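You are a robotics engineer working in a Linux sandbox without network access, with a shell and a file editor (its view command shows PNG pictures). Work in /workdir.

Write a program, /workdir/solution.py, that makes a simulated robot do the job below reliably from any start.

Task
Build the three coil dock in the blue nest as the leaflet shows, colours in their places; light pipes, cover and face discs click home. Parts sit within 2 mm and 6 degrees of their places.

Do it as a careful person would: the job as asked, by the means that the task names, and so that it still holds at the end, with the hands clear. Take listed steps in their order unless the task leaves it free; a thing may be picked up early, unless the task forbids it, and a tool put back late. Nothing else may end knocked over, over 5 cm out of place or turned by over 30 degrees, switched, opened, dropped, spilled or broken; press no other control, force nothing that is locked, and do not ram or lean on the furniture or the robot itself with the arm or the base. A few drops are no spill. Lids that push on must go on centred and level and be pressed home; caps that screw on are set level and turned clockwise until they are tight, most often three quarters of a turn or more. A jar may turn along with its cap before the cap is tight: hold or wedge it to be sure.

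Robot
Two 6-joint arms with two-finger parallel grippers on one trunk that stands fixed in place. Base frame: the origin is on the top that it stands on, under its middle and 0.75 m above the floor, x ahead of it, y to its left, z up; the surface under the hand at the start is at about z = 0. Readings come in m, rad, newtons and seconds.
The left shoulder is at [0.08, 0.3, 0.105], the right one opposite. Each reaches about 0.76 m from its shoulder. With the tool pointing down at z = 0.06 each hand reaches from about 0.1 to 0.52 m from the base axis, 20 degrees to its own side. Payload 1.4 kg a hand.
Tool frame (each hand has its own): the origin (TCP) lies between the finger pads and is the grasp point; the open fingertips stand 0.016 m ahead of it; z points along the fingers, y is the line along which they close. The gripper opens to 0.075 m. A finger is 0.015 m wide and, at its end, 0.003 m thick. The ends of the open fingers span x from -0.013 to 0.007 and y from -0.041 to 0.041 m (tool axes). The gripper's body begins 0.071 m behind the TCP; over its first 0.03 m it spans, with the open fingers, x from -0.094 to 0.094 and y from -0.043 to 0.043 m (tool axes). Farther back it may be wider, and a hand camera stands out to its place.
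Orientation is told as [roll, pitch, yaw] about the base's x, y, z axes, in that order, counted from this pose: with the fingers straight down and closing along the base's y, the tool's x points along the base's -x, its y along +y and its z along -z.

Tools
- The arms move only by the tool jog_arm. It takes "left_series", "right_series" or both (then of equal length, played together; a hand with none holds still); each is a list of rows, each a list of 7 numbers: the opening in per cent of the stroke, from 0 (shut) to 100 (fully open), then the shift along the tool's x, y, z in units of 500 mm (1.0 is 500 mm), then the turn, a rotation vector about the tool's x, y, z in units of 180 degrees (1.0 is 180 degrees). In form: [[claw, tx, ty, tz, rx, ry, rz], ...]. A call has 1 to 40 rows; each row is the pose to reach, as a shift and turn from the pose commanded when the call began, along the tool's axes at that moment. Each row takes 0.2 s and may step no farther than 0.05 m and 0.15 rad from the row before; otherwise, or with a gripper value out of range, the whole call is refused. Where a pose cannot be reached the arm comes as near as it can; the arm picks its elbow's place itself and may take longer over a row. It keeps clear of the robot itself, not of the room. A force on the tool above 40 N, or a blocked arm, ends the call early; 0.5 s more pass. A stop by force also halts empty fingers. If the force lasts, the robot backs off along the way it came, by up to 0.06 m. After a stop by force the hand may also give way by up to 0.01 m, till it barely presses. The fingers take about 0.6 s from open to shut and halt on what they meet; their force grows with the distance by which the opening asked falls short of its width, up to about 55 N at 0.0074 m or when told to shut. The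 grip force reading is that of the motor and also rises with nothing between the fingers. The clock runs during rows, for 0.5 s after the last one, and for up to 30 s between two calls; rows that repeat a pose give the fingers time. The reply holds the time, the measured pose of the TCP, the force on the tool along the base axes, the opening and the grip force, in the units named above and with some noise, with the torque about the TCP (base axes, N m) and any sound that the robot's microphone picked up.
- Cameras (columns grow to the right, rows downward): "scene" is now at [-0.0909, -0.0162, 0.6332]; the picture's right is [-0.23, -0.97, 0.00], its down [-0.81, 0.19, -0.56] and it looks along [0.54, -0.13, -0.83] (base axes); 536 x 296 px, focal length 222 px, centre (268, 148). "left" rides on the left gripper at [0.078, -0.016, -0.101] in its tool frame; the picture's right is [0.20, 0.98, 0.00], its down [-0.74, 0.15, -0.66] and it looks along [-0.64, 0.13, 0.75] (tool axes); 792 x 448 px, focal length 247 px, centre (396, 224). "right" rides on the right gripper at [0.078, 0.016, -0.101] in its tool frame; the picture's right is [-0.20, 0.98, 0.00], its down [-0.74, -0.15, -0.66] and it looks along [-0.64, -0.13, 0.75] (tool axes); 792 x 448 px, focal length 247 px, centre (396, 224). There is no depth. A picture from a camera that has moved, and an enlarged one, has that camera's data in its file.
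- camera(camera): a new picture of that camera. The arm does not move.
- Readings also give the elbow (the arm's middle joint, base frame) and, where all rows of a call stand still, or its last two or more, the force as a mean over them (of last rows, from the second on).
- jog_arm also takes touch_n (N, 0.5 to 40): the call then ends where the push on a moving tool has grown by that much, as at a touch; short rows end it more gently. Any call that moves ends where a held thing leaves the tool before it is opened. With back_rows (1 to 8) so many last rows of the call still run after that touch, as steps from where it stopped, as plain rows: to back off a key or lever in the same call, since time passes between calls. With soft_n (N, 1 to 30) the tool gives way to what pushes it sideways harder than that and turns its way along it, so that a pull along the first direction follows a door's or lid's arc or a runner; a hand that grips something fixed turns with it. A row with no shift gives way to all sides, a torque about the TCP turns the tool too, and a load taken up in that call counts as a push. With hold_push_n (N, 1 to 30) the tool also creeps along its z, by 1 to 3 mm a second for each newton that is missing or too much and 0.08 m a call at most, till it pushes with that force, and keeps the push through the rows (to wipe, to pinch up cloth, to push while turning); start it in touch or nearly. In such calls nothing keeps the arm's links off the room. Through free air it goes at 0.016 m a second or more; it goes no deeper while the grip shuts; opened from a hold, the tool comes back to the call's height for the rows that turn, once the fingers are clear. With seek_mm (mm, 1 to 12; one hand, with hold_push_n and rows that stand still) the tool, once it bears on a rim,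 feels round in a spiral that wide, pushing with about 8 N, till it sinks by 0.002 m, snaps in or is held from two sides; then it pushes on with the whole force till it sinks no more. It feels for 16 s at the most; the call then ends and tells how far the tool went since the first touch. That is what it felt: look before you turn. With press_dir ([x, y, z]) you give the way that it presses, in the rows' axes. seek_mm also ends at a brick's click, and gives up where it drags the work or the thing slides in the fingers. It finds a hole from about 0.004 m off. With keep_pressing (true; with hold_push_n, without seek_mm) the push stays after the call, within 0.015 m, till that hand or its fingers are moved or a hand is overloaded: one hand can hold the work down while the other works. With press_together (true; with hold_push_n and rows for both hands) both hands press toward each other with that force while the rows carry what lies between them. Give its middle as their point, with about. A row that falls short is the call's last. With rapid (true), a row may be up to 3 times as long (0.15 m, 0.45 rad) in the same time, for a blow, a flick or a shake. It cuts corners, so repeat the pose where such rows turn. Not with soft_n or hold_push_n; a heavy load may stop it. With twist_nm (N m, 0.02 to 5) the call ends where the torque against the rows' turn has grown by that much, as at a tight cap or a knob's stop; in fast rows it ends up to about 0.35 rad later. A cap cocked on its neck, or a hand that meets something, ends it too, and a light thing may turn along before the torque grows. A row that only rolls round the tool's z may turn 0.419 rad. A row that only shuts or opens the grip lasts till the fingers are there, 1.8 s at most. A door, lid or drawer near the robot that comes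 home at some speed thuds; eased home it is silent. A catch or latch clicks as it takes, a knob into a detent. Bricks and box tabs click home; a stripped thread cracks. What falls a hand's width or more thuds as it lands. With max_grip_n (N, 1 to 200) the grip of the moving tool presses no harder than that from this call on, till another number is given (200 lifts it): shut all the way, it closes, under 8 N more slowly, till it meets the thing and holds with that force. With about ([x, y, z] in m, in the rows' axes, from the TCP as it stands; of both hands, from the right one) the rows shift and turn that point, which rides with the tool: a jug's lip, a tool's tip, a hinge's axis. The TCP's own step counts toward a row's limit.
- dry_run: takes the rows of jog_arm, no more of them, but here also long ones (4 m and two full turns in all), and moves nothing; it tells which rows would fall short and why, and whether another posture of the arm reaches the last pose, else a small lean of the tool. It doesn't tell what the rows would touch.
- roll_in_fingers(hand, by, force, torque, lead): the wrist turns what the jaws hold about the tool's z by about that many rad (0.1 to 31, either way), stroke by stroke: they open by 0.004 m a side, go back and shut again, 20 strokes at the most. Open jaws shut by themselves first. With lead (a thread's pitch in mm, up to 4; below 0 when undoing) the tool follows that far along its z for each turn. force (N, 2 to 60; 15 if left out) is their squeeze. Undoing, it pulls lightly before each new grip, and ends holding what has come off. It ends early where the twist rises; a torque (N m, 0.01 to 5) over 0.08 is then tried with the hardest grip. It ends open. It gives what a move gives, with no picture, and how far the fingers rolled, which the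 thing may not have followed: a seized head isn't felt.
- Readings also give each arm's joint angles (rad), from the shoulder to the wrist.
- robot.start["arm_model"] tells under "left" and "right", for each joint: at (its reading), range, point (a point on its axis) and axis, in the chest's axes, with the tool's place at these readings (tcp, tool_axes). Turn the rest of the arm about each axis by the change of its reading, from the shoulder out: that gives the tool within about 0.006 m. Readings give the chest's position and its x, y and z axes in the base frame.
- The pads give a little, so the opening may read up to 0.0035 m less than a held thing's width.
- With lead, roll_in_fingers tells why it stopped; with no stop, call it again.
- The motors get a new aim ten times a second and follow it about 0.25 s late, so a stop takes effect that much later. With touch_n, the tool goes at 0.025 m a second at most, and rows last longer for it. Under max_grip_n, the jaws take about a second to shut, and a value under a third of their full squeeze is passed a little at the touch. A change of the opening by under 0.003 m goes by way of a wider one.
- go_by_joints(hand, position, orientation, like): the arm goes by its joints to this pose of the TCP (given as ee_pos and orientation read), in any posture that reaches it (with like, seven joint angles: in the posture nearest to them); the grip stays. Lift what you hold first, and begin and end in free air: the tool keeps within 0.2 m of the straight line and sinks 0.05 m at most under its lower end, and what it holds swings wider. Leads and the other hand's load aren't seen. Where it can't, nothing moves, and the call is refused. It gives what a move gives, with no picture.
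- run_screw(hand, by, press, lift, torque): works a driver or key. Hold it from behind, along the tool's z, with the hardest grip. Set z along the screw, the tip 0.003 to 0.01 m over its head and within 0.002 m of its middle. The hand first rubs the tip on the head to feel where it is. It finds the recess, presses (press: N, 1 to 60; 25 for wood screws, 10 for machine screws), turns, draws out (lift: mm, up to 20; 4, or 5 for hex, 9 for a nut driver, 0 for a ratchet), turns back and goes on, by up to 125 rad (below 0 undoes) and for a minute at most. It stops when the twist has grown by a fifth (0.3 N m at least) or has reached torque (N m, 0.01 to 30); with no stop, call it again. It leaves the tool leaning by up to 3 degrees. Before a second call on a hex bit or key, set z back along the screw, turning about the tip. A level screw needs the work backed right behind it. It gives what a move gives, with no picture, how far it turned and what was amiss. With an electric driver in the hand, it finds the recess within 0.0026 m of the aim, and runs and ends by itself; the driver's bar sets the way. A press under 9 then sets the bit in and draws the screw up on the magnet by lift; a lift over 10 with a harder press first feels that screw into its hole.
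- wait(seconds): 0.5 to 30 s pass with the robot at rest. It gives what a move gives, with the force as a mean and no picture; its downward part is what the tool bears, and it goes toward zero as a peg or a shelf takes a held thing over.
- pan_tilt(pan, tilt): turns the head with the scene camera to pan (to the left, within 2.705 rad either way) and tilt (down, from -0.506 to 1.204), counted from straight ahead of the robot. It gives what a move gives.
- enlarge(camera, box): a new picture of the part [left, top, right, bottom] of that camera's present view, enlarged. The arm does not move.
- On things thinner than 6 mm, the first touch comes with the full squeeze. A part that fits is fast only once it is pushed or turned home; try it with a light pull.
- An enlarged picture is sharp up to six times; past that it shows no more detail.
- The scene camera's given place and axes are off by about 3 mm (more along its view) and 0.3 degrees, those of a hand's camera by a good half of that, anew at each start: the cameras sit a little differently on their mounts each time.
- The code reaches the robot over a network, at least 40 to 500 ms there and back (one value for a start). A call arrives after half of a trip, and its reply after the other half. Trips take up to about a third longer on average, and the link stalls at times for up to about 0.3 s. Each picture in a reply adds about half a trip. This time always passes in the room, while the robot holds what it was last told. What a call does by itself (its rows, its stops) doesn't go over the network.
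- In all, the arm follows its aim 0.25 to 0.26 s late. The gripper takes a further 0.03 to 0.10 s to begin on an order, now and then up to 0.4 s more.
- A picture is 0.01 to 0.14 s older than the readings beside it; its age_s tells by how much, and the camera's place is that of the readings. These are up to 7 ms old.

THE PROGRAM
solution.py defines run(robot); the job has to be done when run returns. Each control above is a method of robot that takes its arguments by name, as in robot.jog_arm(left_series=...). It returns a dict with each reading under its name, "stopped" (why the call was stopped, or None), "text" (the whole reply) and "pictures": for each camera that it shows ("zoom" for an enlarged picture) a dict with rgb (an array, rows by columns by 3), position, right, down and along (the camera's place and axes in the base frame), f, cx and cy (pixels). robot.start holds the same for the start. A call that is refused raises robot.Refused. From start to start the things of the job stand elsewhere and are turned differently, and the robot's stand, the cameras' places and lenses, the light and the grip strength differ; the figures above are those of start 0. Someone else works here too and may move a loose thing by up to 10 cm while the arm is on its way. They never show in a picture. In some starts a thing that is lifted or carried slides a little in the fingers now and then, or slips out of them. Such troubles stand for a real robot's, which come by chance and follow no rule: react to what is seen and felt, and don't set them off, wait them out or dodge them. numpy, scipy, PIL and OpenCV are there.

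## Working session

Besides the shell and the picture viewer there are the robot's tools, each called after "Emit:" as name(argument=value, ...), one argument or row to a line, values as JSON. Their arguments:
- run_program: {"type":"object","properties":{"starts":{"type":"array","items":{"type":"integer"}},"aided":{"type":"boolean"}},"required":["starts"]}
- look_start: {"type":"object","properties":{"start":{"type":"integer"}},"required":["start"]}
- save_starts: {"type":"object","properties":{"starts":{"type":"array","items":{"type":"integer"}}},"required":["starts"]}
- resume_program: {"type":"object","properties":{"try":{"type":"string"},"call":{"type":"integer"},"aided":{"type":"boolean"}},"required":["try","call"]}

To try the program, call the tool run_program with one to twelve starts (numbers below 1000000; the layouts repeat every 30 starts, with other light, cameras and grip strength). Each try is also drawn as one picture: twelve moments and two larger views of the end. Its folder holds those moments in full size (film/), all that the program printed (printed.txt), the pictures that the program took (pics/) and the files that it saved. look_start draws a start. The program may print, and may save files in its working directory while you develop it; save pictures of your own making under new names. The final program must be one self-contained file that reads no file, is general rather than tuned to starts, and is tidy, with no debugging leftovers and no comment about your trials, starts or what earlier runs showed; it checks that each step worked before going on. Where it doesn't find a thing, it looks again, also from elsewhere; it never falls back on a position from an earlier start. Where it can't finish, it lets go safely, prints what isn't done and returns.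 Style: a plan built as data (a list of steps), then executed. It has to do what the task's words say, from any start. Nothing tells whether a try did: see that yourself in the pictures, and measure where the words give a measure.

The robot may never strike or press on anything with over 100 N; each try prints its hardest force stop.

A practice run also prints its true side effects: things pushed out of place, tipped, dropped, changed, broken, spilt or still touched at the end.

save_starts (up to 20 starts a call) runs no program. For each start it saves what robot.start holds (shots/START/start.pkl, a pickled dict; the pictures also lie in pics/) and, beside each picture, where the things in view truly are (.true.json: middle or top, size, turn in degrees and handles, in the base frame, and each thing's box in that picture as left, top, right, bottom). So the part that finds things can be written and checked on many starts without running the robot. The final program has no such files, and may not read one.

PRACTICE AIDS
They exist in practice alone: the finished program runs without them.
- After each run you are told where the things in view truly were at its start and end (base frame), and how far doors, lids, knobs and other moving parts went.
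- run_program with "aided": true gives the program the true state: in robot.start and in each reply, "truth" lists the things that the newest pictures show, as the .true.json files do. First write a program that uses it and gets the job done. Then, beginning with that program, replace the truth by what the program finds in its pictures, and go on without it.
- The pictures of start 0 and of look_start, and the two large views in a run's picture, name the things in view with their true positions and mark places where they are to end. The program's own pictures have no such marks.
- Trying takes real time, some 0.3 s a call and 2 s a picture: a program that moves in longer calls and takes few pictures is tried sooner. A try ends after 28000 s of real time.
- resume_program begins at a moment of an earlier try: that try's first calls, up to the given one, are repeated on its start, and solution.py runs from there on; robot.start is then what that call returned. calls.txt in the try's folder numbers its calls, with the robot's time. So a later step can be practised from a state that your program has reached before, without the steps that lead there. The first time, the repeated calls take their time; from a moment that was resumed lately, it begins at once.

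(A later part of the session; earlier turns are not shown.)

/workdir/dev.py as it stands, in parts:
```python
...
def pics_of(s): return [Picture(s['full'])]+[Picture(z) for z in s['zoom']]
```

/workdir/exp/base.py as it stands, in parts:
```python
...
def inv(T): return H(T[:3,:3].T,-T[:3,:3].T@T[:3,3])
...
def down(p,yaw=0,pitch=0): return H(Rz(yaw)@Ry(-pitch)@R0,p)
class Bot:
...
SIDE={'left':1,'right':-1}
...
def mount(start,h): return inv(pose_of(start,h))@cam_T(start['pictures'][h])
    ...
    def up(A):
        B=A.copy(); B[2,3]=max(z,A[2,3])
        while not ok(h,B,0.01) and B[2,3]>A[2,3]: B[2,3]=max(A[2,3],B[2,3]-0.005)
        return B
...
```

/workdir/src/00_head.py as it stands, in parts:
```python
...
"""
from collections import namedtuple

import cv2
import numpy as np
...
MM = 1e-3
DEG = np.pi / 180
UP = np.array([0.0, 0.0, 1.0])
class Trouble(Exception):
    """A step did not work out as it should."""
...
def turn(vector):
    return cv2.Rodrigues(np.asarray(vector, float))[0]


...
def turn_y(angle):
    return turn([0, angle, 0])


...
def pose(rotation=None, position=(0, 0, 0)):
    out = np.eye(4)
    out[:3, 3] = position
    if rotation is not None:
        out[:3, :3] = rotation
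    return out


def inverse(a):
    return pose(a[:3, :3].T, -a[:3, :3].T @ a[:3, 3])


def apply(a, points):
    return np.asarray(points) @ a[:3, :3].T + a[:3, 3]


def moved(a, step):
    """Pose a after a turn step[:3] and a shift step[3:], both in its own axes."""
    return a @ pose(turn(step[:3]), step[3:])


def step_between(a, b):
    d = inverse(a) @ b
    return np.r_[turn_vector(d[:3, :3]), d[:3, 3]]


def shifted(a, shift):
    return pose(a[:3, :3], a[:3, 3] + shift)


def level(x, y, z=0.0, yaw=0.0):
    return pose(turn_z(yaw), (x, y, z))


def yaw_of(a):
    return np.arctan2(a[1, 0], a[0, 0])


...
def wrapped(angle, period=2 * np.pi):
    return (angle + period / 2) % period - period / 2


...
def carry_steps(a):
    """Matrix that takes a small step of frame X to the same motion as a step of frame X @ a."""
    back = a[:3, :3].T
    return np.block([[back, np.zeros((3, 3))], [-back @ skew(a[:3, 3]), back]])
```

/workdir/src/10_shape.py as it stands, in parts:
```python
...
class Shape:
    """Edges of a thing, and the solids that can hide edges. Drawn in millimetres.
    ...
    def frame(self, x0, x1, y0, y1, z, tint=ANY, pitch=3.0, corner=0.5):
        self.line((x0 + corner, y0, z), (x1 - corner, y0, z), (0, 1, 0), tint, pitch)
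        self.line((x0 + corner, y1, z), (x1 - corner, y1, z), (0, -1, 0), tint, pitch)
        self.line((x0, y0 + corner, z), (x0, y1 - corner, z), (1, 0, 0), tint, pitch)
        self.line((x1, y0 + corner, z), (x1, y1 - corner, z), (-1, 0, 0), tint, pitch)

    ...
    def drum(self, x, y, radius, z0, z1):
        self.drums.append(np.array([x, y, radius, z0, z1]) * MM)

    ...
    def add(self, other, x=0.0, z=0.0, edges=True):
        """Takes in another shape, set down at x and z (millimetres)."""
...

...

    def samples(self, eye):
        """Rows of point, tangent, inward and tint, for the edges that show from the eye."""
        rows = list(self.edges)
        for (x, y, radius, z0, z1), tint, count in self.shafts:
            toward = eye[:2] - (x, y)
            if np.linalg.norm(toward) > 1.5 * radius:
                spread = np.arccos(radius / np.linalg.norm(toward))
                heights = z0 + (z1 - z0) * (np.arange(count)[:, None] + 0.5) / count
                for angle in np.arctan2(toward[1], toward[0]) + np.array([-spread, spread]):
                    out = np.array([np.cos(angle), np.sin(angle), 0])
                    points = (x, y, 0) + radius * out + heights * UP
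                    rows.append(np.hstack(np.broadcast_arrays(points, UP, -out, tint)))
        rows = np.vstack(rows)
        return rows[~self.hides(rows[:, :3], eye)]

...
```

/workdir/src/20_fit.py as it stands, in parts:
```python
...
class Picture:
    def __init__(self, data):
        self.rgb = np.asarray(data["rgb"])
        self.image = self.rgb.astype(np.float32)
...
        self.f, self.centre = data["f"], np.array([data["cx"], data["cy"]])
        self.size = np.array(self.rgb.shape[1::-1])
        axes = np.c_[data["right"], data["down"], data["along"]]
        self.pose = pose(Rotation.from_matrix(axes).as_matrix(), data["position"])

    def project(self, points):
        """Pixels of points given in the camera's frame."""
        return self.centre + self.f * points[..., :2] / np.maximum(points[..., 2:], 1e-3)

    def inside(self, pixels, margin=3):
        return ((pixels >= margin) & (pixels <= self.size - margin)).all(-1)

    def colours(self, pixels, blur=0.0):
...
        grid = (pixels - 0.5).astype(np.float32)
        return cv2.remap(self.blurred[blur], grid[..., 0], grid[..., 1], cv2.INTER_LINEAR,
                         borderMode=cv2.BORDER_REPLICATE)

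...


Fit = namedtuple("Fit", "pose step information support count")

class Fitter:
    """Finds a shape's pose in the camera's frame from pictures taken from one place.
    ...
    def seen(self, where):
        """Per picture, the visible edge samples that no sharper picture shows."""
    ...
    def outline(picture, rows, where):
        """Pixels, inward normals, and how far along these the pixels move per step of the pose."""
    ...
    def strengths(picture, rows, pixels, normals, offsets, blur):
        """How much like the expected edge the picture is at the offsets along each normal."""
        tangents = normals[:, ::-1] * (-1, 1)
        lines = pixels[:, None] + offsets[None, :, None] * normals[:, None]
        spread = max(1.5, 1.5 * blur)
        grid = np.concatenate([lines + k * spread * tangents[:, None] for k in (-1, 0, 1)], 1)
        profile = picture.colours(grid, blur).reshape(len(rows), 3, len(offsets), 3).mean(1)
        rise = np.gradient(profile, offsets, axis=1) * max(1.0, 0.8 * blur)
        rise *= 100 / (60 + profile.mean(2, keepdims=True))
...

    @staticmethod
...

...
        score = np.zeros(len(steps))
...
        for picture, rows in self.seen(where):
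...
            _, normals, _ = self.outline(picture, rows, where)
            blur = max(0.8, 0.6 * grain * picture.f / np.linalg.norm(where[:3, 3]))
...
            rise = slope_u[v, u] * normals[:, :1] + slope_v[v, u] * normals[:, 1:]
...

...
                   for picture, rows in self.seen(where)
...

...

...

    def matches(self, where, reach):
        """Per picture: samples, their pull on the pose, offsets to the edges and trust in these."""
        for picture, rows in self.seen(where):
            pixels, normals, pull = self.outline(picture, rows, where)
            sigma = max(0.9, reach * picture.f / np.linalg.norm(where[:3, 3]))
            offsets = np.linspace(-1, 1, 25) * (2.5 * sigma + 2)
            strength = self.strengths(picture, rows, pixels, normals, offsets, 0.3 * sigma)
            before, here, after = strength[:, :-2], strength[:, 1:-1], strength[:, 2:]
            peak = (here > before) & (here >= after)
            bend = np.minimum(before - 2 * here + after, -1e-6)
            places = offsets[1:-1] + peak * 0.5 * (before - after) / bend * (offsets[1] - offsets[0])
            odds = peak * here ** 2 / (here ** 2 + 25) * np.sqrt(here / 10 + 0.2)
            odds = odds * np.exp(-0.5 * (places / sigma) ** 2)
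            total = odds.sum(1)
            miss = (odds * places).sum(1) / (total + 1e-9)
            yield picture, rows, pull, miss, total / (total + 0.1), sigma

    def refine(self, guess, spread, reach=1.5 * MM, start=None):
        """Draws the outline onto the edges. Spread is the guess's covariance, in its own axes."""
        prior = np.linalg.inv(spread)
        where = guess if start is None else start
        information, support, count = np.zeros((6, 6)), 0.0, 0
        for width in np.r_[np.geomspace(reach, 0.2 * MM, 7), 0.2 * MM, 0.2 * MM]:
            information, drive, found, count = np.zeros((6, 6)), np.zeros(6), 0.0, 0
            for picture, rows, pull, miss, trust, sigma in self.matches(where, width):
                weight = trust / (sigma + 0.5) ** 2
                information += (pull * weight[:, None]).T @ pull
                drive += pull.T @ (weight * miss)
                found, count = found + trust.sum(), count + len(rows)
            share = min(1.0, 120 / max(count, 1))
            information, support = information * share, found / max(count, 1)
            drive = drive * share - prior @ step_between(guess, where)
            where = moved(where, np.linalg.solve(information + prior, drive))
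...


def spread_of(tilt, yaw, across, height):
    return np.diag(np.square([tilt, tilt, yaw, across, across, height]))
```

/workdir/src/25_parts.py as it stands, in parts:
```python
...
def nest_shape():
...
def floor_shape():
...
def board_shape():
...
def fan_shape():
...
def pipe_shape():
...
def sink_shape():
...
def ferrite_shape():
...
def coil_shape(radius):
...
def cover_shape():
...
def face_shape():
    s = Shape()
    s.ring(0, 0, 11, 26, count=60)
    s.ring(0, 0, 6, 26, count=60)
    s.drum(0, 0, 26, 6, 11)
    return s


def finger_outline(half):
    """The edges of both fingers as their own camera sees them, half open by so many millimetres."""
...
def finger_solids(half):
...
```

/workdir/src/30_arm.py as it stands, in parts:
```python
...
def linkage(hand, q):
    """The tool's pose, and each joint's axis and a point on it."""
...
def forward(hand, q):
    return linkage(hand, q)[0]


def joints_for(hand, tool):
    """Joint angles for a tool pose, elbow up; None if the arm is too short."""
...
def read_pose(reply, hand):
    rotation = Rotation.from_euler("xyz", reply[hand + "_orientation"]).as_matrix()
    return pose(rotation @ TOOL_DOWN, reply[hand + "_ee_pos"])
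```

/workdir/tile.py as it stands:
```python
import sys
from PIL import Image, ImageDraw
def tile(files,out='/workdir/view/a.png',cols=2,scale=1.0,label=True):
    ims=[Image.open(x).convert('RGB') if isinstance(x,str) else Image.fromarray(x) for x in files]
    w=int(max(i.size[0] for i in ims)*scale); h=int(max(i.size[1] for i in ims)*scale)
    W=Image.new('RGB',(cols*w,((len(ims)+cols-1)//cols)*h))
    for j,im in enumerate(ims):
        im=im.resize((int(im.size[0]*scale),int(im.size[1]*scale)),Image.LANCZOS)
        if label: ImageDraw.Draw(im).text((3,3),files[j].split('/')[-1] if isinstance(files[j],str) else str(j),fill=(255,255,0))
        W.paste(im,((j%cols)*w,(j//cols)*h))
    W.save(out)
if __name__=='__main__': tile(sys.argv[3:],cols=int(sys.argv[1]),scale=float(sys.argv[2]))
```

View /workdir/view/a.png

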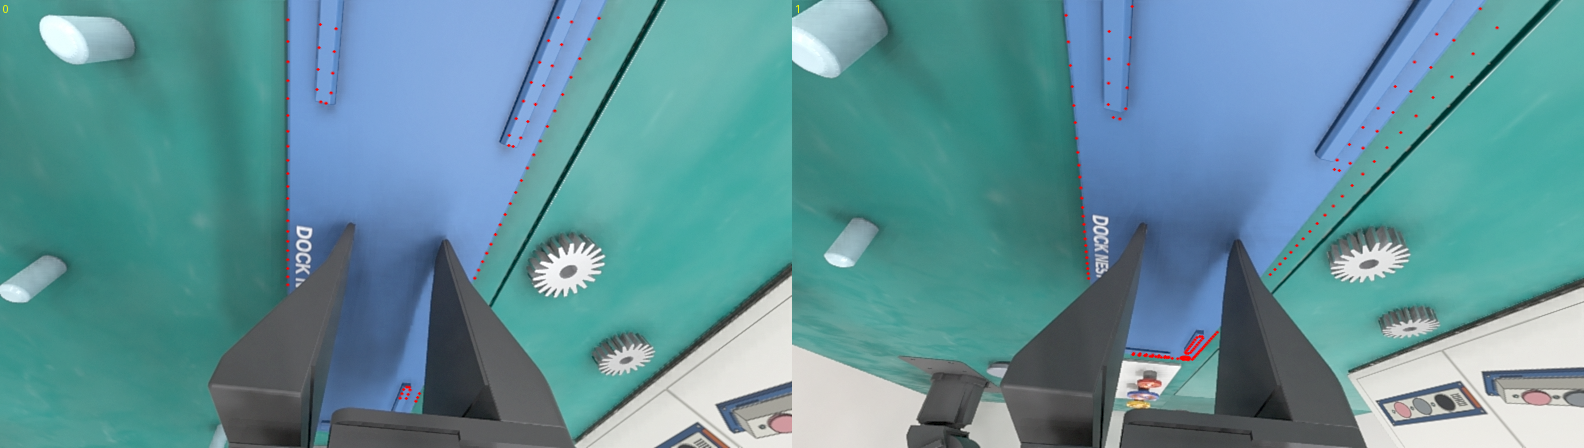

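```bash
cd /workdir && ls src && python - <<'E'
import re
s=open('src/20_fit.py').read()
a=s.index('    def search(self, where, steps, grain):'); b=s.index('    def matches(')
new='''    def scores(self, where, steps, grain):
        """How well each of many trial steps away from a pose fits, judged at a grain (metres)."""
        score = np.zeros(len(steps))
        turns = where[:3, :3] @ Rotation.from_rotvec(steps[:, :3]).as_matrix()
        shifts = apply(where, steps[:, 3:])
        for picture, rows in self.seen(where):
            rows = rows[::1 + len(rows) // 160]
            _, normals, _ = self.outline(picture, rows, where)
            blur = max(0.8, 0.6 * grain * picture.f / np.linalg.norm(where[:3, 3]))
            shrink = max(1, int(blur / 1.5))
            slope_v, slope_u = picture.slopes(blur, shrink)
            pixels = picture.project(rows[:, :3] @ turns.transpose(0, 2, 1) + shifts[:, None])
            last = np.array(slope_u.shape[1::-1]) - 1
            u, v = np.moveaxis(np.clip(pixels / shrink, 0, last).astype(int), -1, 0)
            rise = slope_u[v, u] * normals[:, :1] + slope_v[v, u] * normals[:, 1:]
            strength = self.likeness(rise, rows[:, 9:12])
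            score += np.where(picture.inside(pixels, 0), strength / (strength + 5), 0.3).sum(1)
        return score

    def doubt(self, where, spread):
        """How far the outline may lie from where it is expected, in metres."""
        squares = [np.einsum("ni,ij,nj->n", pull, spread, pull) / picture.f ** 2
                   for picture, rows in self.seen(where)
                   for pull in [self.outline(picture, rows, where)[2]]]
        return np.sqrt(np.hstack(squares).mean()) * np.linalg.norm(where[:3, 3]) if squares else 0.0

    def locate(self, guess, spread):
        """The best fit within the spread: trial poses are drawn, and the best ones followed up."""
        doubt, size = self.doubt(guess, spread), self.shape.span()
        draws = np.random.default_rng(0).standard_normal((3000, 6)) @ np.linalg.cholesky(spread).T
        starts, fine = [guess], max(0.7 * MM, 0.01 * size)
        if doubt > 0.7 * fine:
            grain = np.clip(doubt / 3, fine, 0.12 * size)
            order = np.argsort(-self.scores(guess, 1.3 * draws, grain))
            starts = [self.narrow(moved(guess, 1.3 * draws[k]), draws[:500] / doubt, grain, fine)
                      for k in order[:4]]
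        fits = [self.refine(guess, spread, 1.2 * fine, start) for start in starts]
        return max(fits, key=lambda fit: fit.support * np.sqrt(fit.count) * np.exp(
            -0.004 * fit.step @ np.linalg.solve(spread, fit.step)))

    def narrow(self, where, draws, grain, fine):
        """Climbs to the best fit near a pose, at an ever finer grain."""
        for width in np.geomspace(grain, fine, 2 + int(grain > 2 * fine)):
            steps = 1.2 * width * draws
            where = moved(where, steps[np.argsort(-self.scores(where, steps, width))[:4]].mean(0))
        return where

'''
s=s[:a]+new+s[b:]
s=s.replace('''        tint = rows[:, None, 9:12]
        known = np.abs(tint).sum(2) > 0
        return np.where(known, np.maximum((rise * tint).sum(2), 0),
                        0.7 * np.linalg.norm(rise, axis=2)) * picture.inside(lines, 1)
''','''        return Fitter.likeness(rise, rows[:, None, 9:12]) * picture.inside(lines, 1)

    @staticmethod
    def likeness(rise, tint):
        along = np.maximum(np.einsum("...c,...c", rise, tint), 0)
        return np.where(tint.any(-1), along, 0.7 * np.sqrt(np.einsum("...c,...c", rise, rise)))
''')
s=s.replace('''                         borderMode=cv2.BORDER_REPLICATE)
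''','''                         borderMode=cv2.BORDER_REPLICATE)

    @functools.cache
    def slopes(self, blur, shrink):
        """Colour gradients down and across a shrunk and blurred copy, evened out for brightness."""
        small = cv2.resize(self.image, None, fx=1 / shrink, fy=1 / shrink, interpolation=cv2.INTER_AREA)
        smooth = cv2.GaussianBlur(small, (0, 0), blur / shrink)
        gain = 100 * max(1.0, 0.8 * blur) / shrink / (60 + smooth.mean(2, keepdims=True))
        return [slope * gain for slope in np.gradient(smooth, axis=(0, 1))]
''')
s=s.replace('''    @functools.cache
    def slopes(self, blur, shrink):
        """Colour gradients down and across a shrunk and blurred copy, evened out for brightness."""
        small =''','''    def slopes(self, blur, shrink):
        """Colour gradients down and across a shrunk and blurred copy, evened out for brightness."""
        small =''')
s=s.replace('"pose information support count"','"pose step information support count"').replace('return Fit(where, information, support, count)','return Fit(where, step_between(guess, where), information, support, count)')
s=s.replace('''        image = cv2.GaussianBlur(self.image, (0, 0), blur) if blur > 0.4 else self.image
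        grid = (pixels - 0.5).astype(np.float32)
        return cv2.remap(image,''','''        blur = round(3 * blur) / 3
        if blur not in self.blurred:
            self.blurred[blur] = cv2.GaussianBlur(self.image, (0, 0), blur)
        grid = (pixels - 0.5).astype(np.float32)
        return cv2.remap(self.blurred[blur],''')
s=s.replace('''        self.image = self.rgb.astype(np.float32)
''','''        self.image = self.rgb.astype(np.float32)
        self.blurred = {0: self.image}
''')
s=s[:s.index('\n\ndef grid_steps')]
open('src/20_fit.py','w').write(s)
s=open('src/10_shape.py').read()
s=s.replace('''    def samples(self, eye):''','''    def span(self):
        return np.ptp(np.vstack(self.edges)[:, :3], axis=0).max()

    def samples(self, eye):''')
open('src/10_shape.py','w').write(s)
E
cat > /tmp/v.py <<'E'
exec(open('/workdir/dev.py').read())
SIG=np.array([.017,.017,.017,.028,.033,.035])
def prior(h,r,W):
    _,ax,pt=linkage(h,joints_for(h,read_pose(r,h))); R=W[:3,:3].T
    J=np.vstack([-R@ax.T,-R@np.cross(ax,W[:3,3]-pt).T])
    return J@np.diag(SIG**2)@J.T+spread_of(.3*DEG,.6*DEG,.004,.002)
res=[]
for st in (20,2,27):
    S=pickle.load(open(f'runs/009_start{st}/shots.pkl','rb'))
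    for h in HANDS:
        L=[s for s in S if s['name']=='pose' and s['hand']==h]; row=[]
        for s in L[::2]:
            P=pics_of(s); W=level(s['N'][0],s['N'][1]-.025,0,-90*DEG); g=inverse(P[0].pose)@W
            F=Fitter(P[:1],nest_shape(),[(finger_solids(37.5),inverse(P[0].pose)@read_pose(s['r'],h))]); t=time.time(); sp=prior(h,s['r'],W)
            f=F.locate(g,sp); row.append('%.2f/%d/%.0f'%(f.support,f.count,f.step@np.linalg.solve(sp,f.step)))
        print(st,h,*row,'doubt %.1f t %.2f'%(F.doubt(g,sp)*1e3,time.time()-t))
for st in (20,2):
    S=pickle.load(open(f'runs/010_start{st}/shots.pkl','rb')); h=S[0]['hand']
    p=Picture(S[0]['zoom'][0]); g=inverse(p.pose)@read_pose(S[0]['r'],h); c=carry_steps(g)
    TC=Fitter([p],finger_outline(500*S[0]['r'][h+'_gripper_width'])).refine(g,c@spread_of(.17*DEG,.17*DEG,1.5*MM,1.5*MM)@c.T,2*MM).pose
    for s in S:
        if s['name'] in('hover','press') and s['zoom'] and s['pitch']>0:
            p=Picture(s['zoom'][0]); W=level(*s['N'][:2],0,-90*DEG); g=inverse(p.pose)@W
            F=Fitter([p],nest_shape(),[(finger_solids(500*s['r'][h+'_gripper_width']),TC)])
            f=F.locate(g,prior(h,s['r'],W)) if s['name']=='hover' else F.locate(inverse(p.pose)@last,prior(h,s['r'],W)*.1)
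            last=p.pose@f.pose; T=inverse(f.pose)@TC
            if s.get('z',1)<.01: print(s['pitch'],'sup %.2f'%f.support,np.round(T[:3,3]*1e3-[0,0,NEST_TOP],1),np.round(np.degrees(np.arcsin(T[2,:2])),1))
E
python /tmp/v.py
```

```text
00_head.py
10_shape.py
20_fit.py
25_parts.py
30_arm.py
20 left 0.86/203/1 0.82/205/2 0.84/353/3 0.85/416/4 0.84/211/3 0.87/198/6 0.87/298/5 0.83/278/3 doubt 17.3 t 0.28
20 right 0.92/152/3 0.89/290/4 0.88/285/4 0.90/227/5 0.92/223/3 0.92/171/3 0.90/171/6 0.87/285/4 doubt 16.2 t 0.31
2 left 0.88/206/5 0.86/195/1 0.85/200/2 0.87/392/5 0.86/262/3 0.90/176/5 0.90/173/6 0.90/187/4 doubt 16.8 t 0.23
2 right 0.87/222/6 0.90/245/5 0.89/203/6 0.91/226/4 0.87/243/5 0.89/307/5 0.89/260/4 0.90/278/5 doubt 16.3 t 0.27
27 left 0.83/254/8 0.86/280/5 0.89/170/3 0.88/183/5 0.85/302/7 0.88/289/5 0.86/236/2 0.87/177/4 doubt 11.1 t 0.29
27 right 0.87/188/6 0.88/261/5 0.88/194/4 0.87/314/4 0.91/217/3 0.91/168/3 0.88/297/6 0.88/243/5 doubt 15.1 t 0.28
0.35 sup 0.90 [41.1  3.1 16.8] [-18.7   0.2]
0.35 sup 0.90 [41.1  3.  16.8] [-18.6   0.1]
0.6 sup 0.88 [39.8  2.2 16.4] [-34.2   0. ]
0.35 sup 0.87 [-30.5   0.   17.6] [-17.7   1.3]
0.35 sup 0.87 [-30.6   0.   17.5] [-17.9   1.4]
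0.6 sup 0.84 [-31.   -0.4  16.8] [-32.6   0.4]
```

```bash
cd /workdir
cat > src/27_plan.py <<'E'


# ---------------------------------------------------------------- the parts and the plan

@dataclass(frozen=True)
class Grip:
    """Where the fingers take a part (millimetres), and by what steps they may turn round it."""
    width: float
    tips: float
    top: float
    x: float = 0.0
    period: float = 0.0
    cost: float = 0.0


@dataclass(frozen=True, eq=False)
class Kind:
    """A sort of part. Period is the turn that maps it onto itself, zero for round parts.

    Entry is the height above its place at which its guides begin (millimetres).
    """
    name: str
    shape: Shape
    size: tuple
    period: float = 0.0
    grips: tuple = ()
    entry: float = 0.0
    clicks: bool = False
    squeeze: float = 20.0


def coil(colour, radius):
    return Kind(colour + " coil", coil_shape(radius), (radius, radius, 4), entry=6.5,
                grips=(Grip(2 * radius, -1.5, 4), Grip(2 * radius, 0.7, 4, cost=3)))


def face(colour):
    return Kind(colour + " face disc", face_shape(), (26, 26, 11), entry=6, clicks=True,
                grips=(Grip(52, 6.3, 11),))


WHOLE = 2 * np.pi
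NEST = Kind("nest", nest_shape(), (155, 45, 14), WHOLE)
FLOOR = Kind("floor", floor_shape(), (135, 29, 32), WHOLE, (Grip(7.8, 16, 30, x=2),), 4, squeeze=40)
BOARD = Kind("board", board_shape(), (130, 24.5, 7), WHOLE, (Grip(49, -5, 1.6, period=np.pi),), 20.5)
FAN = Kind("fan", fan_shape(), (13, 13, 13), WHOLE / 4, (Grip(26, 6.5, 13, period=WHOLE / 4),), 5)
PIPE = Kind("light pipe", pipe_shape(), (5, 5, 24), 0, (Grip(10, 10, 22),), 5.3, True, 35)
SINK = Kind("heat sink", sink_shape(), (17, 17, 10), 0, (Grip(34, 3, 10),), 19)
FERRITE = Kind("ferrite", ferrite_shape(), (22, 22, 2.4), 0,
               (Grip(44, -4, 2.4), Grip(44, 0.3, 2.4, cost=3)), 9)
COVER = Kind("cover", cover_shape(), (135, 29, 33), WHOLE, (Grip(58, 16, 33, period=np.pi),), 11,
             True, 35)
COILS = coil("blue", 21.4), coil("yellow", 18), coil("red", 14.35)
FACES = face("black"), face("grey"), face("pink")

# A step puts a part x along the dock from its middle, and z above the nest's plate (millimetres).
Step = namedtuple("Step", "kind x z")
PLAN = [
    Step(FLOOR, 0, 0),
    Step(BOARD, 0, 11.5),
    Step(FAN, FAN_PLACE, 13.1),
    *(Step(PIPE, x, 13.1) for x in SOCKETS),
    *(Step(SINK, x, 13.1) for x in POSTS),
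    *(Step(FERRITE, x, 23.1) for x in POSTS),
    *(Step(kind, x, 25.5) for kind, x in zip(COILS, POSTS)),
    Step(COVER, 0, 3),
    *(Step(kind, x, 30) for kind, x in zip(FACES, POSTS)),
]
E
cat > src/40_belief.py <<'E'


# ---------------------------------------------------------------- what is known, and how well

class Belief:
    """A Kalman filter over the errors of the arms, of the head and of the things' poses.

    Terms are (item, matrix) pairs: the sum of each item's error times its matrix.
    """

    def __init__(self):
        self.slots, self.spread = {}, np.zeros((0, 0))

    def matrix(self, terms, rows=6):
        out = np.zeros((rows, len(self.spread)))
        for item, matrix in terms:
            out[:, self.slots[item]] += matrix
        return out

    def spread_of(self, terms):
        matrix = self.matrix(terms)
        return matrix @ self.spread @ matrix.T

    def renew(self, item, spread, terms=()):
        """From now on the item's error is the terms, and a fresh error of that spread."""
        if item not in self.slots:
            self.slots[item] = slice(len(self.spread), len(self.spread) + len(spread))
            self.spread = np.pad(self.spread, (0, len(spread)))
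        slot, matrix = self.slots[item], self.matrix(terms, len(spread))
        shared = matrix @ self.spread
        self.spread[slot], self.spread[:, slot] = shared, shared.T
        self.spread[slot, slot] = shared @ matrix.T + spread

    def loosen(self, item, spread):
        self.renew(item, spread, [(item, np.eye(len(spread)))])

    def learn(self, terms, spread, fit):
        """Takes in a fit of what the terms stand for, made with that spread as its prior."""
        gain = np.linalg.solve(spread, self.matrix(terms) @ self.spread).T
        left = np.linalg.inv(np.linalg.inv(spread) + fit.information)
        self.spread -= gain @ (spread - left) @ gain.T
        self.spread = (self.spread + self.spread.T) / 2
        step = gain @ fit.step
        for item, slot in self.slots.items():
            item.correct(step[slot])


class Thing:
    """Something on the bench. While an arm holds it, its pose is in that tool's frame."""

    def __init__(self, kind, where):
        self.kind, self.shape, self.pose, self.holder = kind, kind.shape, where, None

    @property
    def place(self):
        return self.holder.tool @ self.pose if self.holder else self.pose

    def correct(self, step):
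        self.pose = moved(self.pose, step)


def twin(where, near, period):
    """The pose that looks like where, given the period, and is turned most like near."""
    off = yaw_of(inverse(where) @ near)
    return where @ level(0, 0, 0, off - wrapped(off, period) if period else off)
E
cat > src/50_robot.py <<'E'


# ---------------------------------------------------------------- the robot

STROKE = 0.075
JOINT_STIFFNESS = np.array([190.0, 260.0, 215.0, 20.0, 20.0, 10.0])
JOINT_FRICTION = np.array([4.0, 3.5, 5.0, 6.5, 4.0, 6.0]) * 1e-3
JOINT_ERROR = np.array([17.0, 17.0, 17.0, 28.0, 33.0, 35.0]) * 1e-3
POSTURE_ERROR = np.array([3.0, 3.5, 3.0, 3.5, 3.5, 3.5]) * 1e-3
SHOULDER_SAG, COLUMN_PLAY = 0.014, 0.002


class Link:
    """Calls the robot, and keeps its newest readings."""

    def __init__(self, robot):
        self.robot, self.reading = robot, robot.start

    def call(self, control, **arguments):
        try:
            reply = getattr(self.robot, control)(**arguments)
        except self.robot.Refused as refusal:
            raise Trouble(f"{control} was refused: {refusal}") from refusal
        if "left_ee_pos" in reply:
            self.reading = reply
        return reply


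class Eye:
    """A camera. Its pose is known up to errors that the belief estimates."""

    def __init__(self, link, name):
        self.link, self.name = link, name
        self.lens = Picture(link.reading["pictures"][name])

    def enlarge(self, middle, zoom):
        half = self.lens.size / zoom / 2
        middle = np.clip(middle, half, self.lens.size - half)
        box = np.rint(np.r_[middle - half, middle + half]).astype(int).tolist()
        return Picture(self.link.call("enlarge", camera=self.name, box=box)["pictures"]["zoom"])

    def picture(self, points=None):
        """The whole view, or the sharpest picture that shows the points."""
        if points is not None:
            pixels = np.clip(self.lens.project(apply(inverse(self.camera), points)), 0, self.lens.size)
            zoom = min(6.0, *(self.lens.size / (np.ptp(pixels, axis=0) + 4)))
            if zoom > 1.1:
                return self.enlarge((pixels.min(0) + pixels.max(0)) / 2, zoom)
        return Picture(self.link.call("camera", camera=self.name)["pictures"][self.name])


class Head(Eye):
    def __init__(self, link, belief):
        super().__init__(link, "scene")
        self.error, self.told = np.eye(4), self.lens.pose
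        belief.renew(self, spread_of(0.4 * DEG, 0.4 * DEG, 4 * MM, 6 * MM))

    @property
    def camera(self):
        return self.told @ self.error

    def correct(self, step):
        self.error = moved(self.error, step)

    def pull(self, place):
        return -carry_steps(inverse(self.camera) @ place)

    def turn_to(self, pan, tilt):
        self.link.call("pan_tilt", pan=float(pan), tilt=float(tilt))
        whole = self.picture()
        self.told = whole.pose
        return whole


class Arm(Eye):
    """An arm and its hand's camera. Poses and joint angles are the true ones, as far as known."""

    def __init__(self, link, belief, hand):
        super().__init__(link, hand)
        self.belief, self.held = belief, None
        self.aim, self.aim_known = read_pose(link.reading, hand), False
        self.mount = inverse(self.aim) @ self.lens.pose
        self.opening = STROKE
        self.errors, self.play = np.zeros((2, 6)), 0.0
        self.errors[0, 1] = SHOULDER_SAG
        self.friction, self.bias = JOINT_FRICTION.copy(), np.zeros(6)
        belief.renew(self, np.diag(np.r_[JOINT_ERROR, POSTURE_ERROR] ** 2))

    def read(self, what):
        return self.link.reading[f"{self.name}_{what}"]

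    @property
    def motors(self):
        angles = joints_for(self.name, read_pose(self.link.reading, self.name))
        return np.delete(self.read("joint angles"), 2) if angles is None else angles

    @property
    def offsets(self):
        return self.errors.sum(0) + np.r_[self.play, np.zeros(5)]

    @property
    def joints(self):
        return self.motors + self.offsets

    @property
    def tool(self):
        return forward(self.name, self.joints)

    @property
    def camera(self):
        return self.tool @ self.mount

    def correct(self, step):
        self.errors += step.reshape(2, 6)

    def pull(self, place):
        """How the errors of this arm change the pose in which it sees something at that place."""
        _, axes, points = linkage(self.name, self.joints)
        back = place[:3, :3].T
        return -np.tile(np.vstack([back @ axes.T, back @ np.cross(axes, place[:3, 3] - points).T]), 2)

    def calibrate(self):
        """Finds how the camera sits on the hand from the outline of the open fingers."""
        self.set_opening(STROKE)
        guess = inverse(self.mount)
        carry = carry_steps(guess)
        spread = carry @ spread_of(0.17 * DEG, 0.17 * DEG, 1.7 * MM, 1.7 * MM) @ carry.T
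        outline = finger_outline(self.read("gripper_width") / 2 / MM)
        fit = Fitter([self.enlarge(self.lens.centre, 2.2)], outline).refine(guess, spread, 2 * MM)
        if fit.support > 0.7:
            self.mount = inverse(fit.pose)
        return fit.support > 0.7

    def send(self, aims, **options):
        """Commands poses in the frame of the readings, one row each."""
        for first in range(0, len(aims), 40):
            steps = [step_between(self.aim, aim) for aim in aims[first:first + 40]]
            rows = [[100 * self.opening / STROKE, *(step[3:] / 0.5), *(step[:3] / np.pi)]
                    for step in steps]
            reply = self.link.call("jog_arm", **{self.name + "_series": np.array(rows).tolist()},
                                   **options)
            self.aim = aims[first + len(rows) - 1]
            if reply["stopped"] or "short" in reply["text"]:
                self.aim, self.aim_known = read_pose(reply, self.name), False
                break
        return reply

    def set_opening(self, opening, **options):
        self.opening = min(opening, STROKE)
        return self.send([self.aim] * 2, **options)

    def renew_aim(self):
        """After a stop the commanded pose is unknown; in free air it can be set afresh."""
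        if not self.aim_known:
            angles = Rotation.from_matrix(self.aim[:3, :3] @ TOOL_DOWN).as_euler("xyz")
            self.link.call("go_by_joints", hand=self.name, position=self.aim[:3, 3].tolist(),
                           orientation=angles.tolist())
            self.aim_known = True

    def follow(self, path, push=0.0, free=True, **options):
        """Moves through joint angles, a row each, leading each joint by its friction.

        The last rows build up a push (newtons, downward) at the tool's point.
        """
        before, motors = self.joints, self.motors
        path = np.array(path)
        ways, aims, play = np.zeros(6), [], self.play
        for here, there in zip([before, *path], path):
            ways = np.where(np.abs(there - here) > 1e-4, np.sign(there - here), ways)
            ways[np.abs(there - before) < 4e-4] = 0
            play = -ways[0] * COLUMN_PLAY if ways[0] else play
            lead = self.bias + ways * self.friction
            aims.append(there - self.errors.sum(0) - np.r_[play, np.zeros(5)] + lead)
        tool, axes, points = linkage(self.name, path[-1])
        bend = -push * np.cross(axes, tool[:3, 3] - points)[:, 2] / JOINT_STIFFNESS
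        aims += [aims[-1] + share * bend for share in ((0.4, 0.8, 1, 1, 1) if push else (0,))]
        reply = self.send([forward(self.name, np.clip(aim, JOINT_LOW, JOINT_HIGH)) for aim in aims],
                          **options)
        turned = self.motors - motors
        self.play = np.clip(self.play - turned[0], -COLUMN_PLAY, COLUMN_PLAY)
        if ways[0] and abs(turned[0]) > 4 * COLUMN_PLAY:
            self.play = play
        self.drift(turned)
        if free and self.aim_known:
            miss = np.where((ways != 0) & (turned * ways > 1e-3), aims[-1] - self.motors - lead, 0)
            self.bias += 0.2 * miss
            self.friction = np.clip(self.friction + 0.2 * ways * miss, 0.5 * JOINT_FRICTION,
                                    3 * JOINT_FRICTION)
        return reply

    def drift(self, turned):
        """The errors that go with the posture fade as the arm moves, and new ones come."""
        keep = np.exp(-np.linalg.norm(turned[1:]) / 0.6)
        fresh = POSTURE_ERROR ** 2 * (1 - keep ** 2) + 0.3e-3 ** 2
        fresh[0] += min(abs(turned[0]), 0.7 * COLUMN_PLAY) ** 2
        self.errors[1] *= keep
        self.belief.renew(self, np.diag(np.r_[np.zeros(6), fresh]),
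                          [(self, np.diag(np.repeat([1, keep], 6)))])

    def line(self, goal, pace=8 * MM, **options):
        """Takes the tool straight to a pose, at so much a row, slowing toward the end."""
        start = self.tool
        step = step_between(start, goal)
        rows = 1 + int(1.4 * max(np.linalg.norm(step[3:]) / pace, np.linalg.norm(step[:3]) / 0.06))
        shares = np.sin(np.pi / 2 * np.arange(1, rows + 2) / (rows + 1))
        path = [joints_for(self.name, moved(start, share * step)) for share in shares]
        if any(joints is None for joints in path):
            raise Trouble("a straight move is out of reach")
        return self.follow(path, **options)

    def travel(self, corners):
        """Goes through free air by way of joint angles, speeding up and slowing down gently."""
        corners = np.array([self.joints, *corners])
        lengths = np.abs(np.diff(corners, axis=0)) / (0.05, 0.05, 0.06, 0.08, 0.08, 0.1)
        along = np.r_[0, np.cumsum(np.linalg.norm(lengths, axis=1) + 1e-6)]
        rows = 3 + int(1.3 * along[-1])
        times = np.arange(1, rows + 1) / rows
        spots = along[-1] * (times - 0.3 * np.sin(WHOLE * times) / WHOLE)
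        self.renew_aim()
        reply = self.follow(np.array([np.interp(spots, along, angles) for angles in corners.T]).T)
        if not self.aim_known:
            raise Trouble(f"the {self.name} arm was stopped on its way: {reply['stopped']}")
E
cat > src/60_room.py <<'E'


# ---------------------------------------------------------------- keeping clear of things

PARKED = np.array([0.0, -0.7, 1.7, 0.75, np.pi / 2, 0.0])
PAD = np.array([(x, 0, z) for x in np.linspace(-10.5, 5, 32) for z in np.linspace(-6, 16.5, 46)])
FINGER_BALLS = np.array([(x, y, z, radius) for z, y, radius, xs in (
    (14.8, 1.5, 1.7, (-9, -5, -1, 3.5)), (10, 2, 2.4, (-10, -5.5, -1, 4)), (3, 2.5, 3.5, (-13, -5, 3)),
    (-6, 3, 4.5, (-19, -9, 2)), (-16, 4.5, 6, (-24, -12, 1)), (-30, 7.5, 9, (-32, -17, -2)),
    (-50, 12, 14, (-42, -24, -6))) for x in xs])
BODY_BALLS = np.array([(x, y, -88, 24) for x in (-72, -44, -14) for y in (-34, 0, 34)]
                      + [(-44, 0, -125, 36), (-44, 0, -166, 40), (15, 0, -122, 14), (45, 0, -112, 18)])


def grasp_pose(grip, yaw, pitch):
    """The tool's pose in a part's frame, leaning about the line along which the fingers close."""
    rotation = turn_y(-pitch) @ TOOL_DOWN
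    pad = PAD @ rotation.T
    rise = grip.tips - pad[:, 2].min()
    touching = (pad[:, 2] + rise <= grip.top) & (pad[:, 2] + rise >= 0)
    return level(grip.x * MM, 0, 0, yaw) @ pose(rotation, np.r_[-pad[touching, 0].mean(), 0, rise] * MM)


def hand_balls(arm, opening):
    """Balls (x, y, z, radius) that fill the hand, in the tool's frame: the fingers come first."""
    finger = FINGER_BALLS * MM + (0, opening / 2, 0, 0)
    return np.vstack([finger, finger * (1, -1, 1, 1), BODY_BALLS * MM, np.r_[arm.mount[:3, 3], 18 * MM]])


def part_balls(kind, where):
    """Points on the underside and the top of a part."""
    length, width, height = np.array(kind.size) * MM
    xs, ys = np.linspace(-length, length, 3 + int(length / 0.012)), np.linspace(-width, width, 3)
    points = [(x, y, z) for x in xs for y in ys for z in (0, height)]
    return np.c_[apply(where, points), np.zeros(len(points))]


def placed_balls(where, balls):
    return np.c_[apply(where, balls[:, :3]), balls[:, 3]]


def arm_balls(hand, joints):
    """The tool's pose, and balls that fill the upper arm (the first five), forearm and wrist."""
    tool, axes, points = linkage(hand, joints)
    shares = np.linspace(0, 1, 5)[:, None]
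    middles = np.vstack([points[1] + shares * (points[2] - points[1]),
                         points[2] + shares[1:] * (points[3] - points[2]),
                         points[4] + 0.045 * SIDE[hand] * axes[4]])
    return tool, np.c_[middles, [0.042] * 4 + [0.06] + [0.045] * 4 + [0.04]]


def ball_gap(a, b):
    return (np.linalg.norm(a[:, None, :3] - b[:, :3], axis=2) - a[:, 3:] - b[:, 3]).min()


def robot_stand():
    s = Shape()
    s.drum(0, 0, 60, 0, 40)
    s.drum(0, 0, 25, 0, 700)
    for y in (-300, 300):
        s.drum(60, y, 42, 0, 90)
        s.box(15, 95, y - 102, y + 102, 0, 5)
    return s


class Room:
    """Plans grasps and ways that keep an arm, and what it holds, clear of everything else."""

    def __init__(self, arms, things):
        self.arms, self.things = arms, things
        self.fixtures = [(robot_stand(), np.eye(4))]

    def gaps(self, balls, ignore=()):
        """How far each ball stays from the bench and from all that lies on it."""
        gap = balls[:, 2].copy()
        lying = [(t.shape, t.pose) for t in self.things if not t.holder and t not in ignore]
        for shape, where in self.fixtures + lying:
            local = apply(inverse(where), balls[:, :3])
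            near = np.linalg.norm(local, axis=1) < shape.extent() + balls[:, 3] + 0.05
            if near.any():
                gap[near] = np.minimum(gap[near], shape.distances(local[near]))
        return gap - balls[:, 3]

    def body_gap(self, arm, path, carried, ignore=()):
        """The least gap of the arm's links and of balls that its tool carries, along a path."""
        least, moving = np.inf, []
        for joints in path:
            tool, links = arm_balls(arm.name, joints)
            balls = placed_balls(tool, carried)
            least = min(least, ball_gap(balls, links[:5]))
            moving += [balls, links[3:]]
        moving = np.vstack(moving)
        for other in self.arms:
            if other is not arm:
                least = min(least, ball_gap(moving, arm_balls(other.name, PARKED)[1]))
        return min(least, self.gaps(moving, ignore).min())

    @staticmethod
    def reach(arm, tool, margin=0.04):
        """Joint angles for a tool pose, if it is well within reach."""
        joints = joints_for(arm.name, tool)
        if joints is None or joints[2] < FOREARM_BEND + 8 * margin:
            return None
        motors = joints - arm.errors[0]
        return joints if (np.minimum(motors - JOINT_LOW, JOINT_HIGH - motors) > margin).all() else None

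    def raised(self, arm, joints, height):
        """The arm with its tool so much higher, leaning outward if it must."""
        tool, axes, _ = linkage(arm.name, joints)
        for lean in np.arange(0, 0.9, 0.05):
            higher = pose(turn(-lean * axes[1]) @ tool[:3, :3], tool[:3, 3] + height * UP)
            if (found := self.reach(arm, higher, 0.02)) is not None:
                return found
        return joints

    def way(self, arm, goal):
        """Corners of a way to the goal's joint angles: up, over, and down."""
        start, carried = arm.joints, hand_balls(arm, STROKE)
        if arm.held:
            carried = np.vstack([hand_balls(arm, arm.read("gripper_width")),
                                 part_balls(arm.held.kind, arm.held.pose)])

        def gap(a, b):
            count = 2 + int(np.abs(b - a).max() / 0.04)
            return self.body_gap(arm, np.linspace(a, b, count), carried)

        def lifts(joints):
            """Higher and higher postures over these joint angles that come no nearer to anything."""
            found, least = [joints], min(gap(joints, joints) - 2 * MM, 10 * MM)
            for height in (0.02, 0.04, 0.07, 0.11):
                higher = self.raised(arm, joints, height)
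                found.append(higher if gap(joints, higher) > least else found[-1])
            return found

        ups, downs, random = lifts(start), lifts(goal), np.random.default_rng(0)
        heights = [(i, j) for i in range(5) for j in range(5)]
        for margin in (15 * MM, 7 * MM):
            starts = {i for i, up in enumerate(ups) if gap(up, up) > margin}
            ends = {j for j, down in enumerate(downs) if gap(down, down) > margin}
            pairs = sorted(((i, j) for i, j in heights if i in starts and j in ends), key=sum)
            for i, j in pairs:
                if gap(ups[i], downs[j]) > margin:
                    return [ups[i], downs[j], goal]
            for trial in range(150 if pairs else 0):
                i, j = pairs[random.integers(len(pairs))]
                vias = self.detour(arm, ups[i], downs[j], random, 0.3 + trial / 100)
                legs = [ups[i], *vias, downs[j]]
                if vias and all(gap(a, b) > margin for a, b in zip(legs, legs[1:])):
                    return legs + [goal]
        raise Trouble(f"the {arm.name} arm has no free way")

    def detour(self, arm, start, goal, random, boldness):
        """Two postures between start and goal, drawn in toward the arm's column or higher up."""
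        vias, pull, rise = [], random.uniform(0, 0.2) * boldness, random.uniform(0, 0.1) * boldness
        for share in np.sort(random.uniform(-0.2, 1.2, 2).clip(0, 1)):
            joints = start + share * (goal - start)
            joints[5] = start[5] + random.uniform(-0.3, 1.3) * (goal[5] - start[5])
            tool, axes, _ = linkage(arm.name, joints)
            drawn_in = joints_for(arm.name, shifted(tool, -pull * np.cross(axes[1], UP)))
            if drawn_in is None:
                return []
            vias.append(self.raised(arm, drawn_in, rise))
        inside = all(self.reach(arm, forward(arm.name, joints), 0.02) is not None for joints in vias)
        return vias if inside else []

    def stance_cost(self, arm, thing, frame, grip, grasp, rise):
        """How awkward it is to have the hand at a part in that frame, and straight above it."""
        tool = frame @ grasp
        path = [self.reach(arm, shifted(tool, height * UP)) for height in (0, rise)]
        if path[0] is None or path[1] is None:
            return np.inf
        balls = hand_balls(arm, grip.width * MM + 2 * SPARE)
        fingers, body = np.split(balls, [2 * len(FINGER_BALLS)])
        finger_gap = self.gaps(np.vstack([placed_balls(shifted(tool, height * UP), fingers)
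                                          for height in (0, rise / 3, 2 * rise / 3)]), [thing])
        tips_low = placed_balls(tool, fingers)[:, 2].min() < 0.012
        finger_gap = finger_gap.min()
        body_gap = min(self.body_gap(arm, path, body, [thing]),
                       (thing.shape.distances(apply(grasp, body[:, :3])) - body[:, 3]).min())
        if finger_gap < -0.3 * MM or body_gap < 4 * MM:
            return np.inf
        slack = np.minimum(path - JOINT_LOW, JOINT_HIGH - path).min()
        stretch = min(path[0][2], path[1][2]) - FOREARM_BEND
        return (2 * np.exp(-finger_gap / (2 * MM)) + 2 * np.exp(-body_gap / (10 * MM))
                + 0.5 * np.exp(-slack / 0.08) + 3 * np.exp(-stretch / 0.3) + 0.05 * abs(path[0][5]))
E
python - <<'E'
s=open('/workdir/src/10_shape.py').read()
s=s.replace('''    def samples(self, eye):''','''    def distances(self, points):
        """How far the points lie outside the solids, at least."""
        gaps = [(points @ planes[:, :3].T + planes[:, 3]).max(1) for planes in self.hulls]
        for x, y, radius, z0, z1 in self.drums:
            aside = np.hypot(points[:, 0] - x, points[:, 1] - y) - radius
            gaps.append(np.maximum(aside, np.maximum(z0 - points[:, 2], points[:, 2] - z1)))
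        return np.min(gaps, axis=0)

    def samples(self, eye):''')
open('/workdir/src/10_shape.py','w').write(s)
s=open('/workdir/src/00_head.py').read()
s=s.replace('from collections import namedtuple\n','from collections import namedtuple\nfrom dataclasses import dataclass\n')
open('/workdir/src/00_head.py','w').write(s)
E
python - <<'E'
import pickle
L=pickle.load(open('/workdir/runs/007_start10/log.pkl','rb'))
seen=set()
for l in L:
    t=l['reply']['text'].split('\n')
    for x in t:
        if ':' not in x[:32] and x[:25] not in seen: seen.add(x[:25]); print(l['name'],l['reply']['stopped'],'|',x[:300])
print(sorted({k for l in L for k in l['reply']}))
E
```

```text
jog_arm None | left joints allow a turn about the tool's z of: [2.618, -1.571]
camera None | taken
enlarge None | 3.00 times; it has an f, cx and cy of its own
jog_arm None | left hand out of reach, approached as far as the arm can: row 7 (row 7: joint 4 at its end (1 is at the shoulder); short by 0.008 m and 0.0 rad)
['3.00 times; it has an f, cx and cy of its own', 'chest axes', 'chest position', 'head pan, tilt', 'left hand out of reach, approached as far as the arm can', "left joints allow a turn about the tool's z of", 'left_ee_pos', 'left_elbow', 'left_finger_force', 'left_ft_force', 'left_gripper_width', 'left_joint angles', 'left_mean force', 'left_orientation', 'left_torque', 'pictures', 'right_ee_pos', 'right_elbow', 'right_finger_force', 'right_ft_force', 'right_gripper_width', 'right_joint angles', 'right_mean force', 'right_orientation', 'right_torque', 'stopped', 'taken', 'text', 'time_s']
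```

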